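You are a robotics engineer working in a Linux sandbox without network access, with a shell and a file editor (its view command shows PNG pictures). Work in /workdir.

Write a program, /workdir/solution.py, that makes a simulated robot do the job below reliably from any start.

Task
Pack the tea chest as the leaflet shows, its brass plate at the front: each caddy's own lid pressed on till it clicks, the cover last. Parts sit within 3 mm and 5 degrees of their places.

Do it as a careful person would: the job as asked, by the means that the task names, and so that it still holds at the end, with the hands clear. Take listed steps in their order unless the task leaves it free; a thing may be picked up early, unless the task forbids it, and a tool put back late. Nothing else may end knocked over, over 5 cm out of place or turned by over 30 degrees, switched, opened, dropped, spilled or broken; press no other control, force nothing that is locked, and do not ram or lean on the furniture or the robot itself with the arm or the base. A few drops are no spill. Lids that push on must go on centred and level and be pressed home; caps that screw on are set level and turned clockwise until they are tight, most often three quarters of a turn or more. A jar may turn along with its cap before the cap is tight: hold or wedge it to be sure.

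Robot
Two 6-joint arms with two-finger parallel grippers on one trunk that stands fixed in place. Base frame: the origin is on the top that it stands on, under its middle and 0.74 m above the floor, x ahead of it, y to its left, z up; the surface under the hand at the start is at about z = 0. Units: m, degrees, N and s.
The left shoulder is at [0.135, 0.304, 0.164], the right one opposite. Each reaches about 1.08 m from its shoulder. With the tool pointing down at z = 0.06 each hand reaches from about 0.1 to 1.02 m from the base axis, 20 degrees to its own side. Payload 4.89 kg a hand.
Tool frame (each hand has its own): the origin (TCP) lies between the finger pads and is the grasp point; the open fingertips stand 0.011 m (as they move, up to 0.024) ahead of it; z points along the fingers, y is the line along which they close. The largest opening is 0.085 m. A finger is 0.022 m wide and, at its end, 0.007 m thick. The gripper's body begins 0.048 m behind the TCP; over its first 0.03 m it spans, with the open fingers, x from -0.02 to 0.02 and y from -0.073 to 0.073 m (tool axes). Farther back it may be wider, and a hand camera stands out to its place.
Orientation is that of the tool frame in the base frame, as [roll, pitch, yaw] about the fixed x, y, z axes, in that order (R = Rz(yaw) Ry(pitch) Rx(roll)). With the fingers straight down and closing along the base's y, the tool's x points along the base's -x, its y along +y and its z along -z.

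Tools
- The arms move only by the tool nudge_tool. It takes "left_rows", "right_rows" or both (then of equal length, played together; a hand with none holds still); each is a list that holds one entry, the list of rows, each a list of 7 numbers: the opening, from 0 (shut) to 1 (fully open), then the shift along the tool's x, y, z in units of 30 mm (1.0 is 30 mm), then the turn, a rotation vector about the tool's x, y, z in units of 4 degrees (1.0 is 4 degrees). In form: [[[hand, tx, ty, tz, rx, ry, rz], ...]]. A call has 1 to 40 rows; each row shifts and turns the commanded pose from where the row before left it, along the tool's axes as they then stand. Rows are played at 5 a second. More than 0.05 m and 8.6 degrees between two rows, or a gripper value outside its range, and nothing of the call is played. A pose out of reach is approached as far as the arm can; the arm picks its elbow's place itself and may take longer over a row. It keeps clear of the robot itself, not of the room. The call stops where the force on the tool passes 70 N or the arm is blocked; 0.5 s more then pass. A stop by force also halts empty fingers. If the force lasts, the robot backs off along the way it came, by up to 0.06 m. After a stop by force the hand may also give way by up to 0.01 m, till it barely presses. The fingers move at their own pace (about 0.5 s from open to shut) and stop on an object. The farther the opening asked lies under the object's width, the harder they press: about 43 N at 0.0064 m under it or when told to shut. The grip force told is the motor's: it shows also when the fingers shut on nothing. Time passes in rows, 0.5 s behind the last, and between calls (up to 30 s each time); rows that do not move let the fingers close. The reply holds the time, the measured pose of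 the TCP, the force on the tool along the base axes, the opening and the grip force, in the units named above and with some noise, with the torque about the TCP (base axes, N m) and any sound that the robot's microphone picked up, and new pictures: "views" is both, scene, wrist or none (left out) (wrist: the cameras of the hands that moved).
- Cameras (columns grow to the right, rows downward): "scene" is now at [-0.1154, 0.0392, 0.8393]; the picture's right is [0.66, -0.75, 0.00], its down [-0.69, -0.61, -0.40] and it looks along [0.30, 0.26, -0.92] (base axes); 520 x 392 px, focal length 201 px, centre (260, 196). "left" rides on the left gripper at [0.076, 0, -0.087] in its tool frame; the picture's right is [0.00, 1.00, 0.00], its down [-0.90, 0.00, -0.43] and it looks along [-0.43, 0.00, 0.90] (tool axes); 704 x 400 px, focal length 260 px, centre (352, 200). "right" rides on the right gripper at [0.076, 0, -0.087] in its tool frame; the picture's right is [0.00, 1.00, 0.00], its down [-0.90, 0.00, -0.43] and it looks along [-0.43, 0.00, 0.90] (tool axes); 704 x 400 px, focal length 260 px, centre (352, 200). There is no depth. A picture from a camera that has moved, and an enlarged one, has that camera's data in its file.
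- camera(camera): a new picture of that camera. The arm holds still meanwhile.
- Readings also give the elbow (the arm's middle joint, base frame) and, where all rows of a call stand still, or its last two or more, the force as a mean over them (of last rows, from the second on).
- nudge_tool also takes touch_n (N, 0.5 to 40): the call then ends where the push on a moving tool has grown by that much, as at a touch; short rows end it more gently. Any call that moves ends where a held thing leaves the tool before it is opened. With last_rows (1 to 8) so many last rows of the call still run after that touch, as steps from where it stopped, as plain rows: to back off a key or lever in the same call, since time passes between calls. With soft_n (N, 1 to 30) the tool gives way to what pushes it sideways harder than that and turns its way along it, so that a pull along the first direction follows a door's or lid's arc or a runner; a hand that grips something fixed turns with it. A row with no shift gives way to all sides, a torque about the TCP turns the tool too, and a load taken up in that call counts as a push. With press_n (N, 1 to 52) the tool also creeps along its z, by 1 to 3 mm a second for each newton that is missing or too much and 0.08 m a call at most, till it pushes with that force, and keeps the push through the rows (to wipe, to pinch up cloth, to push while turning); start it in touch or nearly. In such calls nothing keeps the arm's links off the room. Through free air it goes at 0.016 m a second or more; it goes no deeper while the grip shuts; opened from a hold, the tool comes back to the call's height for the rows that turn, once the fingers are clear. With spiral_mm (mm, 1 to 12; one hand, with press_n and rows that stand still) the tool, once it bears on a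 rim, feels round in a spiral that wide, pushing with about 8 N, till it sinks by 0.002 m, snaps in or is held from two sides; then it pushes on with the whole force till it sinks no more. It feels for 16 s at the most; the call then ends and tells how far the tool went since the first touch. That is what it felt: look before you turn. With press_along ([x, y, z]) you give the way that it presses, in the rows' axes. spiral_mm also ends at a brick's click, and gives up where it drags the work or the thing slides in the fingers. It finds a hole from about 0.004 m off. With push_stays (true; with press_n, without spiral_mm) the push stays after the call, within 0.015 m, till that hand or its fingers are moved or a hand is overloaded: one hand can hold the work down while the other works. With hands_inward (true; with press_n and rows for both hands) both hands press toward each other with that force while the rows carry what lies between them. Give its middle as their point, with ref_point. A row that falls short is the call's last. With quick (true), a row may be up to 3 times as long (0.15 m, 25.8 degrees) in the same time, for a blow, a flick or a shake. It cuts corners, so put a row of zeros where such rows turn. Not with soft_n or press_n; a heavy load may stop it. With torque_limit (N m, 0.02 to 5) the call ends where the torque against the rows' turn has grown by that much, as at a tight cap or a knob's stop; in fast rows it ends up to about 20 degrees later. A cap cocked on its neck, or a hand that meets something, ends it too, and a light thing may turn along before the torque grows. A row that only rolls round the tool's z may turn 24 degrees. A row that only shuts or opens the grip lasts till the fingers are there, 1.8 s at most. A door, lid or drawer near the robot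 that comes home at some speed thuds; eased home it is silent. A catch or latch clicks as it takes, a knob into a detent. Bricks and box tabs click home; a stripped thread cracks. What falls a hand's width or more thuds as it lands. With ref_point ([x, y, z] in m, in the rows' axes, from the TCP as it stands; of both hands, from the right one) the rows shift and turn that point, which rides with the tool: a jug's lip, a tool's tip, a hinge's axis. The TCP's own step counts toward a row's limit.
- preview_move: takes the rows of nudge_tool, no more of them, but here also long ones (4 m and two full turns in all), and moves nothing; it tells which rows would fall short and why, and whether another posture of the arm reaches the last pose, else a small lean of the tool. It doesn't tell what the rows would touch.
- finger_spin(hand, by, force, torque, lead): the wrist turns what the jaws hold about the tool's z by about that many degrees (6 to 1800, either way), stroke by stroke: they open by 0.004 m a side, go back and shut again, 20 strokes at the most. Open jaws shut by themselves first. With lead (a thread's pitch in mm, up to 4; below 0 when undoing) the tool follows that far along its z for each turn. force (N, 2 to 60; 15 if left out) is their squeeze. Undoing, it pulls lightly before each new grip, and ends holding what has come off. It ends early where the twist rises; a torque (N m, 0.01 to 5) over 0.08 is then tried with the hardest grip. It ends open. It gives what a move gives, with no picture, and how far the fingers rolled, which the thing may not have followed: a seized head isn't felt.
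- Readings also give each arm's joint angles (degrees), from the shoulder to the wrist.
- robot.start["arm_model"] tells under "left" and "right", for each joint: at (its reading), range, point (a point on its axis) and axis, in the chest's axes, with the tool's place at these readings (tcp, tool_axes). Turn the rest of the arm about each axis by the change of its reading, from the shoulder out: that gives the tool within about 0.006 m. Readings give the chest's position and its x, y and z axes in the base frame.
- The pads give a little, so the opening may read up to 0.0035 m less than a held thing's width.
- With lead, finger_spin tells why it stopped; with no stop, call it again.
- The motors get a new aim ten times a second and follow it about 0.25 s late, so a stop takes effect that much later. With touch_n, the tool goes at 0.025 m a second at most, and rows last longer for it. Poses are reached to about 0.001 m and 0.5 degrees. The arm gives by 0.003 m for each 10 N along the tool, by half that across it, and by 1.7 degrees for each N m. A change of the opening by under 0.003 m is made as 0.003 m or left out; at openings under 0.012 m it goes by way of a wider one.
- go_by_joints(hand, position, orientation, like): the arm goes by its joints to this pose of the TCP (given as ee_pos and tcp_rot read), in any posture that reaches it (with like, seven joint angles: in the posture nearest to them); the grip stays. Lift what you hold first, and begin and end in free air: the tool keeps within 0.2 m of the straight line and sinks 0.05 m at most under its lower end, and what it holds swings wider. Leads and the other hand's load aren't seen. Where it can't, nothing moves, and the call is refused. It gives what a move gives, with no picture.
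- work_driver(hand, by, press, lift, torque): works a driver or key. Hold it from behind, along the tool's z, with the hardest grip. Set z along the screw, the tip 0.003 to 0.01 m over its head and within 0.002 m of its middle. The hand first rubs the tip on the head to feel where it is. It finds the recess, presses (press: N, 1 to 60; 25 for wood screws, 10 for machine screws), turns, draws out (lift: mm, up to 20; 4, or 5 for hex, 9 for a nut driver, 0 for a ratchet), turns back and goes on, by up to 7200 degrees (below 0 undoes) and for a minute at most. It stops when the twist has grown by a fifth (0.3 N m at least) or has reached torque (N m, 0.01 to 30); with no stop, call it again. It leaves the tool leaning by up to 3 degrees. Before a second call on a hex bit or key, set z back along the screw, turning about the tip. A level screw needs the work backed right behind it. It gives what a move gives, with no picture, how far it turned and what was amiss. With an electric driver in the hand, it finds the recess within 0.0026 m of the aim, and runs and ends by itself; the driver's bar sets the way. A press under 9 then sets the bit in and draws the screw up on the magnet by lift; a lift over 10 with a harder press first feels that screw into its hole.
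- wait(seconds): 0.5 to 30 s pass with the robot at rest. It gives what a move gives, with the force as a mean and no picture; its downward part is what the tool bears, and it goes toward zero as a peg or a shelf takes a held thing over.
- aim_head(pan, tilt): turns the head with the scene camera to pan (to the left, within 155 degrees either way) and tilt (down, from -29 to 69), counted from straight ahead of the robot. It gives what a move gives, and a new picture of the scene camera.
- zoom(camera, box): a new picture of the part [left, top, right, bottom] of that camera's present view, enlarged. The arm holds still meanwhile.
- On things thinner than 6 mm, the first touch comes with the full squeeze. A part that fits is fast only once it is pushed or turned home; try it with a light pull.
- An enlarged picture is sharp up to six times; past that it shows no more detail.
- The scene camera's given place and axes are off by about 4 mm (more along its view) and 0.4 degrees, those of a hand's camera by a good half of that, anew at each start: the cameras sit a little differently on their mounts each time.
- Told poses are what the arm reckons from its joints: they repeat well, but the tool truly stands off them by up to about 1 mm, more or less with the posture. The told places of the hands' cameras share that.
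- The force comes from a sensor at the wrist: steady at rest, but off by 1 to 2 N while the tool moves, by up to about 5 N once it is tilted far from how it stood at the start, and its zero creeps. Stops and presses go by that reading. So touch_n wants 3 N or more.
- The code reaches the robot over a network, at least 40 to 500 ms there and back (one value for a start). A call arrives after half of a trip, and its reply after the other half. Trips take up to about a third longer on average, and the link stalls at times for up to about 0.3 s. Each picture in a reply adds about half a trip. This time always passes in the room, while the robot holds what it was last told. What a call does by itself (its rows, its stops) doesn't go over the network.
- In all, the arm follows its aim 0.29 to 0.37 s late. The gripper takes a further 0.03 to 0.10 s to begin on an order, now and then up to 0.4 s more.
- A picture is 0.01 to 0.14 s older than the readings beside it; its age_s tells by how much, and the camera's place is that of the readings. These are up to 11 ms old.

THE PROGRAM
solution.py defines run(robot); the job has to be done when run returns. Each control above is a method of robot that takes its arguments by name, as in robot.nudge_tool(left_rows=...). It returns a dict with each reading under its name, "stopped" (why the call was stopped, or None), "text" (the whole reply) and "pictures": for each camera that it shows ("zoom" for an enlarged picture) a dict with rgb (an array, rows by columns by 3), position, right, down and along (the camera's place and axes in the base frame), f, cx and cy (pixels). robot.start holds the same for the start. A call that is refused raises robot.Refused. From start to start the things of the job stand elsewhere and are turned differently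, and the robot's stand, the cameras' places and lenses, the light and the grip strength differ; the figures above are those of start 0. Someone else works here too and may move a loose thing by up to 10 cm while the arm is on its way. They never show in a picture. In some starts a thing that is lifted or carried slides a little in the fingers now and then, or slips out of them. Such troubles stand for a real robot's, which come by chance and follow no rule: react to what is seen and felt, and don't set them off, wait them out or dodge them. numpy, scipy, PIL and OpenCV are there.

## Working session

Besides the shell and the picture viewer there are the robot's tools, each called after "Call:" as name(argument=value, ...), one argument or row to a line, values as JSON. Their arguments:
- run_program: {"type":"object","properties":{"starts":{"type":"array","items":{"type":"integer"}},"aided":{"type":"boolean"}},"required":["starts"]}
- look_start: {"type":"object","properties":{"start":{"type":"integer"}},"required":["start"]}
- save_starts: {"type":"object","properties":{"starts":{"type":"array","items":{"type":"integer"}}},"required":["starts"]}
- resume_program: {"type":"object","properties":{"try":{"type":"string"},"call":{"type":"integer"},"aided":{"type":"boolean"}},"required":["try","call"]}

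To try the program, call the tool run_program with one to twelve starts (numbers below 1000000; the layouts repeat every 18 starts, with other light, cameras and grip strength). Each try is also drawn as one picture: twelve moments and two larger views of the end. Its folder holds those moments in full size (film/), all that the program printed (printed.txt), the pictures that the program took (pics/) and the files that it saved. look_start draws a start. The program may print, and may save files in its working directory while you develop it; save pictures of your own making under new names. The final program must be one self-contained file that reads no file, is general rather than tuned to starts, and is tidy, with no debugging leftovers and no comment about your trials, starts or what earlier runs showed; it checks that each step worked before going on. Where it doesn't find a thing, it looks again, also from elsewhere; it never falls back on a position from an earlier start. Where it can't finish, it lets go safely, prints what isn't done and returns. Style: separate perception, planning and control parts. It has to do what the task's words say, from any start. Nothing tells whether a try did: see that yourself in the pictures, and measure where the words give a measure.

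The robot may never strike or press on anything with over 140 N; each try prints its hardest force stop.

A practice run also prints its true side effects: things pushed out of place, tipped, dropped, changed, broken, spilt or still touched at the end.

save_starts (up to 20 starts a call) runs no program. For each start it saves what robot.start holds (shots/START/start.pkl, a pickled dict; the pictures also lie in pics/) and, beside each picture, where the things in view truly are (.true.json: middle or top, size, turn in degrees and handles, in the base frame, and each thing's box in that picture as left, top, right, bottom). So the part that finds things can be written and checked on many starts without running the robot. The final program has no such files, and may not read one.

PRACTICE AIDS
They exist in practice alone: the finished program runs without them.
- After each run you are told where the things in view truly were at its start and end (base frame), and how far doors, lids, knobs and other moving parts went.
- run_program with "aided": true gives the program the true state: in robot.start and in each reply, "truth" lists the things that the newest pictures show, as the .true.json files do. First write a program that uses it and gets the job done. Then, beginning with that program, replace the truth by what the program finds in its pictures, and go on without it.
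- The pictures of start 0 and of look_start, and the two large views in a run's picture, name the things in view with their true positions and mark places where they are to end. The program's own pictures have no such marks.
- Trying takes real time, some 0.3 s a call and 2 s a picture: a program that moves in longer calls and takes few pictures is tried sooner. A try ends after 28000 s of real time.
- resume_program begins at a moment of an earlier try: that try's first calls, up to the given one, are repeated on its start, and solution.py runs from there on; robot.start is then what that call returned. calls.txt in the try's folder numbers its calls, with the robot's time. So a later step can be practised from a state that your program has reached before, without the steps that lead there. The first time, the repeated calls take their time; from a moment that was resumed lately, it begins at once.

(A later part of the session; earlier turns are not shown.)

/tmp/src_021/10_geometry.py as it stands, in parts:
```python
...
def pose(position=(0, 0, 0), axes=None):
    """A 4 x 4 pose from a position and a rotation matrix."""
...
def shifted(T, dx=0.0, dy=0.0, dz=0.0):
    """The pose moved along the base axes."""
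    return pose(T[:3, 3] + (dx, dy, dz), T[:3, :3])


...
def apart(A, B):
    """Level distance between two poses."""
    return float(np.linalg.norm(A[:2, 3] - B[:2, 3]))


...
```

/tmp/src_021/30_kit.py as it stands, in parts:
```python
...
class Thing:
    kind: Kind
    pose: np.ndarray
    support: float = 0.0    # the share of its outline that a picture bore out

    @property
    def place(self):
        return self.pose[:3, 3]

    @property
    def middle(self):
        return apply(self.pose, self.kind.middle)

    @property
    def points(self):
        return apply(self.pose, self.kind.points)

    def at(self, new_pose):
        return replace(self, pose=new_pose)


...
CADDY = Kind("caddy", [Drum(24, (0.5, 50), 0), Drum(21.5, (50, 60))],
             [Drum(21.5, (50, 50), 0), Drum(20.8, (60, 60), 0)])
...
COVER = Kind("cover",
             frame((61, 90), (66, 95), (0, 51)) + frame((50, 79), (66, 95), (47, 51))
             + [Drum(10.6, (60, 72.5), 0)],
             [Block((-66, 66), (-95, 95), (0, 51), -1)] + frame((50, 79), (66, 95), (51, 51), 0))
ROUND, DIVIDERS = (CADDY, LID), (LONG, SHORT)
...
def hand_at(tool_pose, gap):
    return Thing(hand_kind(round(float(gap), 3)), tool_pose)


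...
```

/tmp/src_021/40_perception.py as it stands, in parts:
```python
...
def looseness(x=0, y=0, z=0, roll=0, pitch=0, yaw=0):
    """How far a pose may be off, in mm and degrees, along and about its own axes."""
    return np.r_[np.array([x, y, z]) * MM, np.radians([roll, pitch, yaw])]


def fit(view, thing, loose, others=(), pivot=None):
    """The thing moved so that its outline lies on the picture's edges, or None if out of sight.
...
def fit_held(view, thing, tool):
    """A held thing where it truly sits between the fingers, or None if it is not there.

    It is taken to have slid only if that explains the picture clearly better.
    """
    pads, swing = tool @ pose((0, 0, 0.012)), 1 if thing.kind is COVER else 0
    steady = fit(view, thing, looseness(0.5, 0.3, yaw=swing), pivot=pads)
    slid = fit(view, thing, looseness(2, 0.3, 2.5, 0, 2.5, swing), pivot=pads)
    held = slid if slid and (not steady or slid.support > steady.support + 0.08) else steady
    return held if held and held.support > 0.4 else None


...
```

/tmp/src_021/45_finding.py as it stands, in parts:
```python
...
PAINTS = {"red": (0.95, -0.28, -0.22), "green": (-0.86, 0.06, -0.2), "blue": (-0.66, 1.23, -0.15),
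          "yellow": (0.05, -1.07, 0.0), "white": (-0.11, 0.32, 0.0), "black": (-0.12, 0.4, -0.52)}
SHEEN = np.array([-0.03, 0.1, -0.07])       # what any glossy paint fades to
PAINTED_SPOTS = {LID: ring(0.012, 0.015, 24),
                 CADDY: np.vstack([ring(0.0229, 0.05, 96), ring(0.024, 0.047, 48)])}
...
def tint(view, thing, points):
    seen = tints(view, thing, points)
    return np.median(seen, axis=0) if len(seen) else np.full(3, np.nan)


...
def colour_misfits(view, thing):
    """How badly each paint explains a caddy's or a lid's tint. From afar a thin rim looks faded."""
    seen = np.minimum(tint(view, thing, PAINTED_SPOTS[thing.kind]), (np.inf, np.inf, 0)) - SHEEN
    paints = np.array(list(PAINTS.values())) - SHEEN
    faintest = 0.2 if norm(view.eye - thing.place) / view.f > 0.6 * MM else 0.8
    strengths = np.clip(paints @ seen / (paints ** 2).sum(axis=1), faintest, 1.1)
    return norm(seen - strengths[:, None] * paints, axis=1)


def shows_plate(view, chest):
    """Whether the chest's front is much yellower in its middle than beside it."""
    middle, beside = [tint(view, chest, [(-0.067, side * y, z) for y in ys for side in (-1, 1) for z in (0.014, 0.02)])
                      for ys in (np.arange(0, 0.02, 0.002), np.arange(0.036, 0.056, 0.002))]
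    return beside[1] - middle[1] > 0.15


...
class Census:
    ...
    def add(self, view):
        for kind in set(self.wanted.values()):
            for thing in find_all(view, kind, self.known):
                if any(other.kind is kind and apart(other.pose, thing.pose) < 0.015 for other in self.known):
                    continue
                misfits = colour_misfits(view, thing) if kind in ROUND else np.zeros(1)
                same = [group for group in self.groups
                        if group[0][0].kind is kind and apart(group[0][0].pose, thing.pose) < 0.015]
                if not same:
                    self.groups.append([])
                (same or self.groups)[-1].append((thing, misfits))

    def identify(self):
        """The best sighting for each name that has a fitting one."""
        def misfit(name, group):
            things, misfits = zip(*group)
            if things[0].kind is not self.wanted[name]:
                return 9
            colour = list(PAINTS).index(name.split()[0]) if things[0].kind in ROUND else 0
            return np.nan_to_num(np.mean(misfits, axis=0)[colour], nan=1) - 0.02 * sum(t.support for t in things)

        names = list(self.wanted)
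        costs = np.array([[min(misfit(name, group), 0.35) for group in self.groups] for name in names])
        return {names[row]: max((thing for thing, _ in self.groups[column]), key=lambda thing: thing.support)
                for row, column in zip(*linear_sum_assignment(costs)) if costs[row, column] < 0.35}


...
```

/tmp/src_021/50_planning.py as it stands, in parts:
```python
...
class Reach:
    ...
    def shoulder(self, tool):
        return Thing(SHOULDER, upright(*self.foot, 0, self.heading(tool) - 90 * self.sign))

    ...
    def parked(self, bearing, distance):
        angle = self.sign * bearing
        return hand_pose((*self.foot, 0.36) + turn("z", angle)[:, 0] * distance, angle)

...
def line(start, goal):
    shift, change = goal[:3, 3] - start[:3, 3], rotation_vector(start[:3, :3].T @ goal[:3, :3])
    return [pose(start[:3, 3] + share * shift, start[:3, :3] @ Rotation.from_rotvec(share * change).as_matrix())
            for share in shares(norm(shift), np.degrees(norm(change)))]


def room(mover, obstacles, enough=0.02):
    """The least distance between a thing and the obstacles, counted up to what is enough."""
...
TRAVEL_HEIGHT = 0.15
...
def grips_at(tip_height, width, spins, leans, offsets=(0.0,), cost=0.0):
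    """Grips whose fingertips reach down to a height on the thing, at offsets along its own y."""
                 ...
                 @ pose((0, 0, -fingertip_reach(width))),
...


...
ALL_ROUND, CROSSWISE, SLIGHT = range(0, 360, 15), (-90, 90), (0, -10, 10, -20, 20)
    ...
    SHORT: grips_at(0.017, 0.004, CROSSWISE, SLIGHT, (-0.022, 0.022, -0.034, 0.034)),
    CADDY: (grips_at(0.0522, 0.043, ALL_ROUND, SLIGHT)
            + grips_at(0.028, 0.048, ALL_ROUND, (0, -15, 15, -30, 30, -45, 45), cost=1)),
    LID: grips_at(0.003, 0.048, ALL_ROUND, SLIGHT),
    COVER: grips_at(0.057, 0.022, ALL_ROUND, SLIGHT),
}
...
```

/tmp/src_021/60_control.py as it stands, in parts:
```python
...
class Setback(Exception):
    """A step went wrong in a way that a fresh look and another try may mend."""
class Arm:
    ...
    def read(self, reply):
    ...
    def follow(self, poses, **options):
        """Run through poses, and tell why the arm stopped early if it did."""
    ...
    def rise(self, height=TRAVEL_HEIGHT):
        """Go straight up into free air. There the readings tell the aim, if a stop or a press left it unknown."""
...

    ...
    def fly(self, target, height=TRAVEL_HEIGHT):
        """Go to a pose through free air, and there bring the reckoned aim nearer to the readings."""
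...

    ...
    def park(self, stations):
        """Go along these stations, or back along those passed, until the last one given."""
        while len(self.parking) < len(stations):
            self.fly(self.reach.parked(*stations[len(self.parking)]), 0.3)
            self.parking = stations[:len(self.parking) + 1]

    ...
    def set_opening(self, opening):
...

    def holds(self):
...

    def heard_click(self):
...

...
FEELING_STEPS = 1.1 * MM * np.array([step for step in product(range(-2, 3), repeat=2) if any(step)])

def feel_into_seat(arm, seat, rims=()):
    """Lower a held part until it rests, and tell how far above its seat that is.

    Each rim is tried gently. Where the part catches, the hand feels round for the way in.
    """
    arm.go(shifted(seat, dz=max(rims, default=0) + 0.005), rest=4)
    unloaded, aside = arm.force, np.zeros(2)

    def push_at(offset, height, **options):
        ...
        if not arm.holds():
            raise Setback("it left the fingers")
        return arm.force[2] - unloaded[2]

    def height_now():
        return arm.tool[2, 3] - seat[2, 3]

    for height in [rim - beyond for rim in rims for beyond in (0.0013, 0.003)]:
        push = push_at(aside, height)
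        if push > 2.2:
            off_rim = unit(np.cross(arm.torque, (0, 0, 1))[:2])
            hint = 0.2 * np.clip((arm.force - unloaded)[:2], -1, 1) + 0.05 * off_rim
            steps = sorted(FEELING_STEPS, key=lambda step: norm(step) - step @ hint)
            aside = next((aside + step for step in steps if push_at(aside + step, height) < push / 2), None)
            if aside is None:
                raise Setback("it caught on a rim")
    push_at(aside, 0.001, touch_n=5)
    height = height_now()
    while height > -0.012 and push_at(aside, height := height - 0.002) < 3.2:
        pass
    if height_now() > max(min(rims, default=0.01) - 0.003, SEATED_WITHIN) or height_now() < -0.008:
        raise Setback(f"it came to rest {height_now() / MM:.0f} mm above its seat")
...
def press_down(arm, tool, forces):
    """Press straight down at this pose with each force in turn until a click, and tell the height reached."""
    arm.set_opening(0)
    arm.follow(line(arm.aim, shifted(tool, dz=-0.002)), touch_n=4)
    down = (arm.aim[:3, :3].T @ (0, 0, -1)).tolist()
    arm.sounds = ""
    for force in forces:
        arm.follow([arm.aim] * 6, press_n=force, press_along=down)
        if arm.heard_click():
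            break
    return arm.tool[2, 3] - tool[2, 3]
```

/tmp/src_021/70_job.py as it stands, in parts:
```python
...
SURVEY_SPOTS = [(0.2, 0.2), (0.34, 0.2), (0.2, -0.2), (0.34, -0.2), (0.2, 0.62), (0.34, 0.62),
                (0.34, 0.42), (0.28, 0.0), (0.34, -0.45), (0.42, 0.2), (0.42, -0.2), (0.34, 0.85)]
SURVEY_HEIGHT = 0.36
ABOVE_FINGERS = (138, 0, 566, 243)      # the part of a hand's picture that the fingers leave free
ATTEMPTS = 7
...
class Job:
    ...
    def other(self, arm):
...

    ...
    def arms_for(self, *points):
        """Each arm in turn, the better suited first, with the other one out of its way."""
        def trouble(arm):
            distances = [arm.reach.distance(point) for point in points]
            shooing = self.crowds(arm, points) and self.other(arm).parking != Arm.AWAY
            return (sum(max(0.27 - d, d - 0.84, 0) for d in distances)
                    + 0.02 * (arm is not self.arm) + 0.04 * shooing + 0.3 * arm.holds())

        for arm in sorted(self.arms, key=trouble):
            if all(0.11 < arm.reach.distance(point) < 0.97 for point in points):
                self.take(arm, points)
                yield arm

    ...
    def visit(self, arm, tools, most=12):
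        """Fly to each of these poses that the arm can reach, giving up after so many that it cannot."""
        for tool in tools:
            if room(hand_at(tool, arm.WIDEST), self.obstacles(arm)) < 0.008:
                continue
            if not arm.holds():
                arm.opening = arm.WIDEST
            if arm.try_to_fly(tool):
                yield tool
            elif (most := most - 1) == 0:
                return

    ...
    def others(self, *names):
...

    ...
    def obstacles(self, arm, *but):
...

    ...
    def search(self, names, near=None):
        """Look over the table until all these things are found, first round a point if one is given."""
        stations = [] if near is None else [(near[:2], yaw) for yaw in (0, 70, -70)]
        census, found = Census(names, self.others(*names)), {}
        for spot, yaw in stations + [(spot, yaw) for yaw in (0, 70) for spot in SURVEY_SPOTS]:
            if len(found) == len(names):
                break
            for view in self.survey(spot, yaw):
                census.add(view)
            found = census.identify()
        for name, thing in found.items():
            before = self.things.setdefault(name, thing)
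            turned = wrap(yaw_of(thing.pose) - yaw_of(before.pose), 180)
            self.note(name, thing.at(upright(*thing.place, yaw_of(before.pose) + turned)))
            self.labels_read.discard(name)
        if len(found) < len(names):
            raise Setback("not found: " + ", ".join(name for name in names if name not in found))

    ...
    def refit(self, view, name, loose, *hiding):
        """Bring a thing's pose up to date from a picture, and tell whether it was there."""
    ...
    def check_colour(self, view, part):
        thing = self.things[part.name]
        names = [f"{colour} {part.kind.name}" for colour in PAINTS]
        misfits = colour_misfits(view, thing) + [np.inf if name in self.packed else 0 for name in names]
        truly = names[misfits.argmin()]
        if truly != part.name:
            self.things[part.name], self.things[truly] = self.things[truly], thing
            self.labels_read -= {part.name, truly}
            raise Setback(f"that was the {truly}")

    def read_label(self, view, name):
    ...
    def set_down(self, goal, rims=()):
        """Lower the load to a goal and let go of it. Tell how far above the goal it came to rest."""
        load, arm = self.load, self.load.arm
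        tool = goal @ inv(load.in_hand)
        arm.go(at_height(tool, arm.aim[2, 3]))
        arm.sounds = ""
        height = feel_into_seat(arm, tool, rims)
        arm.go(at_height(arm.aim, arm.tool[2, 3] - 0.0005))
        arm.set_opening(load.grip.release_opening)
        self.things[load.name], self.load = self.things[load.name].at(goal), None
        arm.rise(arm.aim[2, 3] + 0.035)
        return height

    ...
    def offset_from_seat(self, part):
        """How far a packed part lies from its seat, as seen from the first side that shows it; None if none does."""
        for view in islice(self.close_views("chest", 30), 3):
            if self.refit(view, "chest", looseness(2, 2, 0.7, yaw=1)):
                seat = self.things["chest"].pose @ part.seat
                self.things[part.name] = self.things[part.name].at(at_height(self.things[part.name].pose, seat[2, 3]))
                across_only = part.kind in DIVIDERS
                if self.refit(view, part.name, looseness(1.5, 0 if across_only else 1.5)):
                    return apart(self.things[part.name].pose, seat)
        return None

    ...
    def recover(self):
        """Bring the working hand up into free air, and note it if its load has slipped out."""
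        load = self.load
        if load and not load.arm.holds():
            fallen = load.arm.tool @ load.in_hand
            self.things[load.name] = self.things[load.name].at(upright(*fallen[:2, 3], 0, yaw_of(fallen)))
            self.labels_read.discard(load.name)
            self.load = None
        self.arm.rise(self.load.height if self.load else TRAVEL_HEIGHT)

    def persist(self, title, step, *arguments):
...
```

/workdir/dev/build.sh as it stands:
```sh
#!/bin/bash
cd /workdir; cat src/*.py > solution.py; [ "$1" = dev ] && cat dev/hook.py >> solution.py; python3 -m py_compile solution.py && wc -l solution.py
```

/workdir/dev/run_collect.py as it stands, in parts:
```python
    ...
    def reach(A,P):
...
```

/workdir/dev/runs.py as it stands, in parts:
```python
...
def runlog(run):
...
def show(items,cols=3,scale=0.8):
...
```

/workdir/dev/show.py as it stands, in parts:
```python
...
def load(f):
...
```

```bash
cd /workdir && python3 - <<'E'
import re
def sub(f,a,b,n=1):
    s=open(f).read(); assert s.count(a)>=1,(f,a); open(f,'w').write(s.replace(a,b) if n==0 else s.replace(a,b,n))
P,F,L,C,J,K='src/40_perception.py','src/45_finding.py','src/50_planning.py','src/60_control.py','src/70_job.py','src/30_kit.py'
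sub(P,'''    It is taken to have slid only if that explains the picture clearly better.
    """
    pads, swing = tool @ pose((0, 0, 0.012)), 1 if thing.kind is COVER else 0
    steady = fit(view, thing, looseness(0.5, 0.3, yaw=swing), pivot=pads)
    slid = fit(view, thing, looseness(2, 0.3, 2.5, 0, 2.5, swing), pivot=pads)
    held = slid if slid and (not steady or slid.support > steady.support + 0.08) else steady
    return held if held and held.support > 0.4 else None
''','''    It is taken to have slid, or also swung, only if that explains the picture clearly better.
    """
    pads, spin = tool @ pose((0, 0, 0.012)), 1 if thing.kind is COVER else 0
    held, to_beat = None, 0.4
    for freedom in ((0.8, 0.8, 0, 0, 0), (2, 0.8, 2.5, 0, 0), (2, 0.8, 2.5, 0, 2.5)):
        fitted = fit(view, thing, looseness(*freedom, spin), pivot=pads)
        if fitted and fitted.support > to_beat:
            held, to_beat = fitted, fitted.support + 0.12
    return held
''')
sub(F,'''    """Whether the chest's front is much yellower in its middle than beside it."""
    middle, beside = [tint(view, chest, [(-0.067, side * y, z) for y in ys for side in (-1, 1) for z in (0.014, 0.02)])
                      for ys in (np.arange(0, 0.02, 0.002), np.arange(0.036, 0.056, 0.002))]
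    return beside[1] - middle[1] > 0.15
''','''    """Whether the chest's front is, at some height, much yellower in its middle than beside it."""
    def blueness(start, z):
        ys = start + np.arange(0, 0.02, 0.002)
        return tint(view, chest, [(-0.0665, y, z) for y in (*ys, *-ys)])[1]

    return any(blueness(0.036, z) - blueness(0, z) > 0.2 for z in np.arange(0.004, 0.032, 0.002))
''')
sub(K,'''    support: float = 0.0    # the share of its outline that a picture bore out
''','''    support: float = 0.0            # the share of its outline that a picture bore out
    misfits: np.ndarray = None      # how badly each paint has explained its looks so far
''')
sub(F,'''                misfits = colour_misfits(view, thing) if kind in ROUND else np.zeros(1)
                same = [group for group in self.groups
                        if group[0][0].kind is kind and apart(group[0][0].pose, thing.pose) < 0.015]
                if not same:
                    self.groups.append([])
                (same or self.groups)[-1].append((thing, misfits))

    def identify(self):
        """The best sighting for each name that has a fitting one."""
        def misfit(name, group):
            things, misfits = zip(*group)
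            if things[0].kind is not self.wanted[name]:
                return 9
            colour = list(PAINTS).index(name.split()[0]) if things[0].kind in ROUND else 0
            return np.nan_to_num(np.mean(misfits, axis=0)[colour], nan=1) - 0.02 * sum(t.support for t in things)

        names = list(self.wanted)
        costs = np.array([[min(misfit(name, group), 0.35) for group in self.groups] for name in names])
        return {names[row]: max((thing for thing, _ in self.groups[column]), key=lambda thing: thing.support)
                for row, column in zip(*linear_sum_assignment(costs)) if costs[row, column] < 0.35}
''','''                thing.misfits = colour_misfits(view, thing) if kind in ROUND else np.zeros(len(PAINTS))
                same = [group for group in self.groups
                        if group[0].kind is kind and apart(group[0].pose, thing.pose) < 0.015]
                if not same:
                    self.groups.append([])
                (same or self.groups)[-1].append(thing)

    def identify(self):
        """The best sighting for each name that has a fitting one."""
        def misfit(name, thing, group):
            if thing.kind is not self.wanted[name]:
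                return WORST_MISFIT
            return min(paint_misfit(name, thing) - 0.02 * sum(seen.support for seen in group), WORST_MISFIT)

        names = list(self.wanted)
        things = [replace(max(group, key=lambda seen: seen.support),
                          misfits=np.mean([seen.misfits for seen in group], axis=0)) for group in self.groups]
        costs = np.array([[misfit(name, *pair) for pair in zip(things, self.groups)] for name in names])
        return {names[row]: things[column]
                for row, column in zip(*linear_sum_assignment(costs)) if costs[row, column] < WORST_MISFIT}


def renamed_by_paint(things):
    """The same names and things, paired so that the paints fit best on the whole."""
    names, candidates = list(things), list(things.values())
    _, order = linear_sum_assignment([[paint_misfit(name, thing) for thing in candidates] for name in names])
    return {name: candidates[index] for name, index in zip(names, order)}
''')
sub(F,'''    return norm(seen - strengths[:, None] * paints, axis=1)
''','''    return np.nan_to_num(norm(seen - strengths[:, None] * paints, axis=1), nan=WORST_MISFIT)


def paint_misfit(name, thing):
    return thing.misfits[list(PAINTS).index(name.split()[0])] if thing.kind in ROUND else 0
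''')
sub(F,'''PAINTED_SPOTS =''','''WORST_MISFIT = 0.35
PAINTED_SPOTS =''')
sub(J,'''        thing = self.things[part.name]
        names = [f"{colour} {part.kind.name}" for colour in PAINTS]
        misfits = colour_misfits(view, thing) + [np.inf if name in self.packed else 0 for name in names]
        truly = names[misfits.argmin()]
        if truly != part.name:
            self.things[part.name], self.things[truly] = self.things[truly], thing
            self.labels_read -= {part.name, truly}
            raise Setback(f"that was the {truly}")
''','''        thing = self.things[part.name]
        thing.misfits = (thing.misfits + colour_misfits(view, thing)) / 2
        loose = {name: other for name, other in self.things.items()
                 if other.kind is part.kind and name not in self.packed}
        self.things.update(renamed_by_paint(loose))
        self.labels_read -= {name for name in loose if self.things[name] is not loose[name]}
        if self.things[part.name] is not thing:
            raise Setback("that one has another colour")
''')
sub(J,'''        for spot, yaw in stations + [(spot, yaw) for yaw in (0, 70) for spot in SURVEY_SPOTS]:
            if len(found) == len(names):
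                break
''','''        stations += [(spot, yaw) for yaw in (0, 70) for spot in SURVEY_SPOTS]
        for visited, (spot, yaw) in enumerate(stations):
            if len(found) == len(names) and (near is not None or visited >= MAIN_SPOTS):
                break
''')
sub(J,'''SURVEY_HEIGHT = 0.36
''','''MAIN_SPOTS = 6
SURVEY_HEIGHT = 0.36
''')
sub(C,'''            self.fly(self.reach.parked(*stations[len(self.parking)]), 0.3)''','''            self.fly(self.reach.parked(*stations[len(self.parking)]))''')
sub(C,'''    arm.sounds = ""
    for force in forces:
        arm.follow([arm.aim] * 6, press_n=force, press_along=down)
        if arm.heard_click():
            break
''','''    for force in forces:
        heard = arm.heard_click()
        arm.follow([arm.aim] * 6, press_n=force, press_along=down)
        if heard or arm.heard_click():
            break
''')
sub(C,'''    arm.set_opening(0)
    arm.follow(line(arm.aim, shifted(tool, dz=-0.002)), touch_n=4)''','''    arm.set_opening(0)
    arm.sounds = ""
    arm.follow(line(arm.aim, shifted(tool, dz=-0.002)), touch_n=4)''')
sub(C,'''    for force in forces:
        heard = arm.heard_click()
        arm.follow([arm.aim] * 6, press_n=force, press_along=down)
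        if heard or arm.heard_click():
            break
''','''    for force in forces:
        arm.follow([arm.aim] * 6, press_n=force, press_along=down)
        if arm.heard_click():
            break
''')
sub(C,'''        push = push_at(aside, height)
        if push > 2.2:''','''        while (push := push_at(aside, height)) > 5.5 and height < max(rims) + 0.006:
            height += 0.001
        if push > 2.2:''')
sub(C,'''def feel_into_seat(arm, seat, rims=()):''','''def feel_into_seat(arm, seat, rims, most_steps):''')
sub(C,'''            steps = sorted(FEELING_STEPS, key=lambda step: norm(step) - step @ hint)
''','''            steps = sorted(FEELING_STEPS, key=lambda step: norm(step) - step @ hint)[:most_steps]
''')
sub(J,'''        height = feel_into_seat(arm, tool, rims)
''','''        height = feel_into_seat(arm, tool, rims, 8 if self.things[load.name].kind in ROUND else 24)
''')
sub(L,'''    CADDY: (grips_at(0.0522, 0.043, ALL_ROUND, SLIGHT)
''','''    CADDY: (grips_at(0.0455, 0.048, ALL_ROUND, SLIGHT) + grips_at(0.0522, 0.043, ALL_ROUND, SLIGHT, cost=1)
''')
sub(L,'''    COVER: grips_at(0.057, 0.022, ALL_ROUND, SLIGHT),''','''    COVER: grips_at(0.057, 0.022, ALL_ROUND, (0,)),''')
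sub(J,'''        for arm in sorted(self.arms, key=trouble):
''','''        for arm in [self.arm] if "cover" in self.packed else sorted(self.arms, key=trouble):
''')
sub(J,'''        """Each arm in turn, the better suited first, with the other one out of its way."""
''','''        """Each arm in turn, the better suited first, with the other one out of its way.

        Once the cover is on the arms don't change over: a shoulder could sweep against its knob.
        """
''')
sub(J,'''            if room(hand_at(tool, arm.WIDEST), self.obstacles(arm)) < 0.008:
                continue
''','''            if min(room(hand_at(tool, arm.WIDEST), self.obstacles(arm)),
                   *(room(thing, [arm.reach.shoulder(tool)]) for thing in self.others())) < 0.008:
                continue
''')
sub(J,'''            if room(hand''','''            if room(hand''') if False else None
sub(J,'''            if self.refit(view, "chest", looseness(2, 2, 0.7, yaw=1)):
                seat''','''            if part.kind is COVER or self.refit(view, "chest", looseness(2, 2, 0.7, yaw=1)):
                seat''')
sub(J,'''        self.arm.rise(self.load.height if self.load else TRAVEL_HEIGHT)
''','''        for arm in self.arms:
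            arm.rise(self.load.height if arm.holds() and self.load else TRAVEL_HEIGHT)
''')
E
grep -n "min(room(hand" -A3 src/70_job.py; cd dev; python3 - <<'E'
from runs import *
for r in ('021_start10','021_start12'):
    L=runlog(r); print(r,len(L))
E
grep -n "left the tool" -B6 -A12 ../runs/021_start10/log.txt | cut -c1-190; grep -n "left the tool" -B8 -A10 ../runs/021_start12/log.txt | cut -c1-190
```

```text
76:            if min(room(hand_at(tool, arm.WIDEST), self.obstacles(arm)),
77-                   *(room(thing, [arm.reach.shoulder(tool)]) for thing in self.others())) < 0.008:
78-                continue
79-            if not arm.holds():
021_start10 29
021_start12 208
58-[69 90s] grasp first short divider left  chest
59-[71 95s]  picture#16 left (246.9,198.6,105.6 y89.5 t0.2) f531
60-[71 95s]   fit#16 refit short divider 0.93 (247.1,220.8,4.0 y-0.5 t0.0) moved[-0.3  0.1  0. ] err[0.1 0.8 0. ] dyaw -0.5 TILT 0 short
61-[73 99s]       at (246.8,198.7,45.6 y89.5 t0.2) aim [247.  198.8  44.9] F [ 0.8 -0.5  1.5] M [ 8. 14.  2.] 6
62-[74 100s]   gap 0.004
63-[74 100s] bring_over first short divider 
64:[77 104s]    stopped stopped in row 8 (left hand): the held thing left the tool; the commanded pose is now the measured one heard None gap 0.0 0.0851
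65:[77 104s] SETBACK bring_over the left arm stopped: stopped in row 8 (left hand): the held thing left the tool; the commanded pose is now the measured one
66:[77 104s] SETBACK install the left arm stopped: stopped in row 8 (left hand): the held thing left the tool; the commanded pose is now the measured one
67-[78 105s]       at (273.8,106.4,150.1 y44.5 t0.2) aim [273.7 106.5 150. ] F [ 0.6 -0.8  0.2] M [ 8. 11. -1.]
68-[78 105s] install first short divider
69-[78 105s] examine first short divider
70-[81 109s]  picture#17 left (276.9,134.8,156.0 y-45.2 t0.2) f620
71-[81 109s]   fit#17 refit short divider 0.07 (292.6,118.8,0.0 y-46.2 t0.0) moved[ 3.3 -3.4  0. ] err[ 56.6 -44.2   5. ] dyaw -33.2 TILT 90 short
72-[84 112s]  picture#18 left (294.3,139.4,156.2 y-105.3 t0.1) f620
73-[84 112s]   fit#18 refit short divider 0.03 (289.1,121.9,0.0 y-43.2 t0.0) moved[-0.3 -0.2  0. ] err[ 53.1 -41.1   5. ] dyaw -30.2 TILT 90 short
74-[84 112s] SETBACK examine the first short divider was not where it had been
75-[84 112s] SETBACK install the first short divider was not where it had been
76-[84 112s] install first short divider
77-[84 112s] examine first short divider
78-[87 115s]  picture#19 left (276.6,135.1,155.5 y-45.6 t0.1) f620
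193-[189 293s] plan yellow caddy 
194-[190 293s]   -> left pick (343.9,-121.8,73.8 y42.7 t0.0) drop (368.0,-23.4,81.7 y45.4 t0.0) w 0.043
195-[190 293s] grasp yellow caddy left  chest
196-[192 297s]  picture#33 left (343.9,-121.5,105.2 y42.8 t0.1) f620
197-[192 297s]   fit#33 refit caddy 0.91 (343.8,-121.5,0.0 y-2.3 t0.0) moved[-0.2  0.3  0. ] err[ 1.8 -0.5  0.3] dyaw -0.3 TILT 0 yellow
198-[194 301s]       at (344.1,-121.2,73.5 y42.8 t0.1) aim [ 343.8 -121.5   73.8] F [-0.4  0.2  0.8] M [-2. -8.  1.] 6
199-[195 303s]   gap 0.0429
200-[195 303s] bring_over yellow caddy 
201:[196 304s]    stopped stopped in row 2 (left hand): the held thing left the tool; the commanded pose is now the measured one heard None gap 0.0 0.0851
202:[196 304s] SETBACK bring_over the left arm stopped: stopped in row 2 (left hand): the held thing left the tool; the commanded pose is now the measured one
203:[196 304s] SETBACK install the left arm stopped: stopped in row 2 (left hand): the held thing left the tool; the commanded pose is now the measured one
204-[197 306s]       at (343.9,-121.5,159.0 y42.8 t0.2) aim [ 343.8 -121.5  159.1] F [-1.   0.7  0.1] M [ -9. -13.  -2.]
205-[197 306s] install yellow caddy
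206-[197 306s] examine yellow caddy
207-[200 308s]  picture#34 left (326.5,-121.5,164.3 y0.1 t0.2) f620
208-[200 308s]   fit#34 refit caddy 0.08 (339.6,-123.5,0.0 y-2.2 t0.0) moved[-4.2 -1.9  0. ] err[96.6  0.5  0.3] dyaw 33.8 TILT 0 black
209-[203 312s]  picture#35 left (335.0,-106.4,164.2 y-60.2 t0.3) f620
210-[203 312s]   fit#35 refit caddy 0.07 (352.3,-122.5,0.0 y-2.2 t0.0) moved[ 8.5 -0.8  0. ] err[109.3   1.5   0.3] dyaw 33.8 TILT 0 black
211-[203 312s] search  
212-[206 315s]  picture#36 left (343.6,-121.4,359.5 y0.0 t0.2) f428
213-[209 319s]  picture#37 left (344.0,-121.6,359.3 y70.1 t0.1) f428
```

```bash
cd /workdir/dev; python3 - <<'E'
from runs import *
show([('021_start10',17),('021_start10',18),('021_start12',36),('021_start12',37)],2,1.0)
for r,i in (('021_start10',17),('021_start12',37)):
    for t in runlog(r)[i]['truth']:
        if t['tilt']>5: print(t)
E
cd /workdir; dev/build.sh dev
```

```text
{'name': 'short divider', 'centre': [0.236, 0.163, 0.017], 'size': [0.111, 0.004, 0.044], 'yaw': -103.0, 'tilt': 90, 'foot_top_z': [0.0, 0.034]}
{'name': 'short divider', 'centre': [0.205, 0.22, 0.026], 'size': [0.111, 0.004, 0.044], 'yaw': -90.0, 'tilt': 7, 'foot_top_z': [0.004, 0.048]}
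{'name': 'yellow tea caddy', 'centre': [0.315, -0.255, 0.024], 'size': [0.048, 0.048, 0.06], 'yaw': -128.0, 'tilt': 90, 'foot_top_z': [-0.009, 0.056]}
1698 solution.py
```

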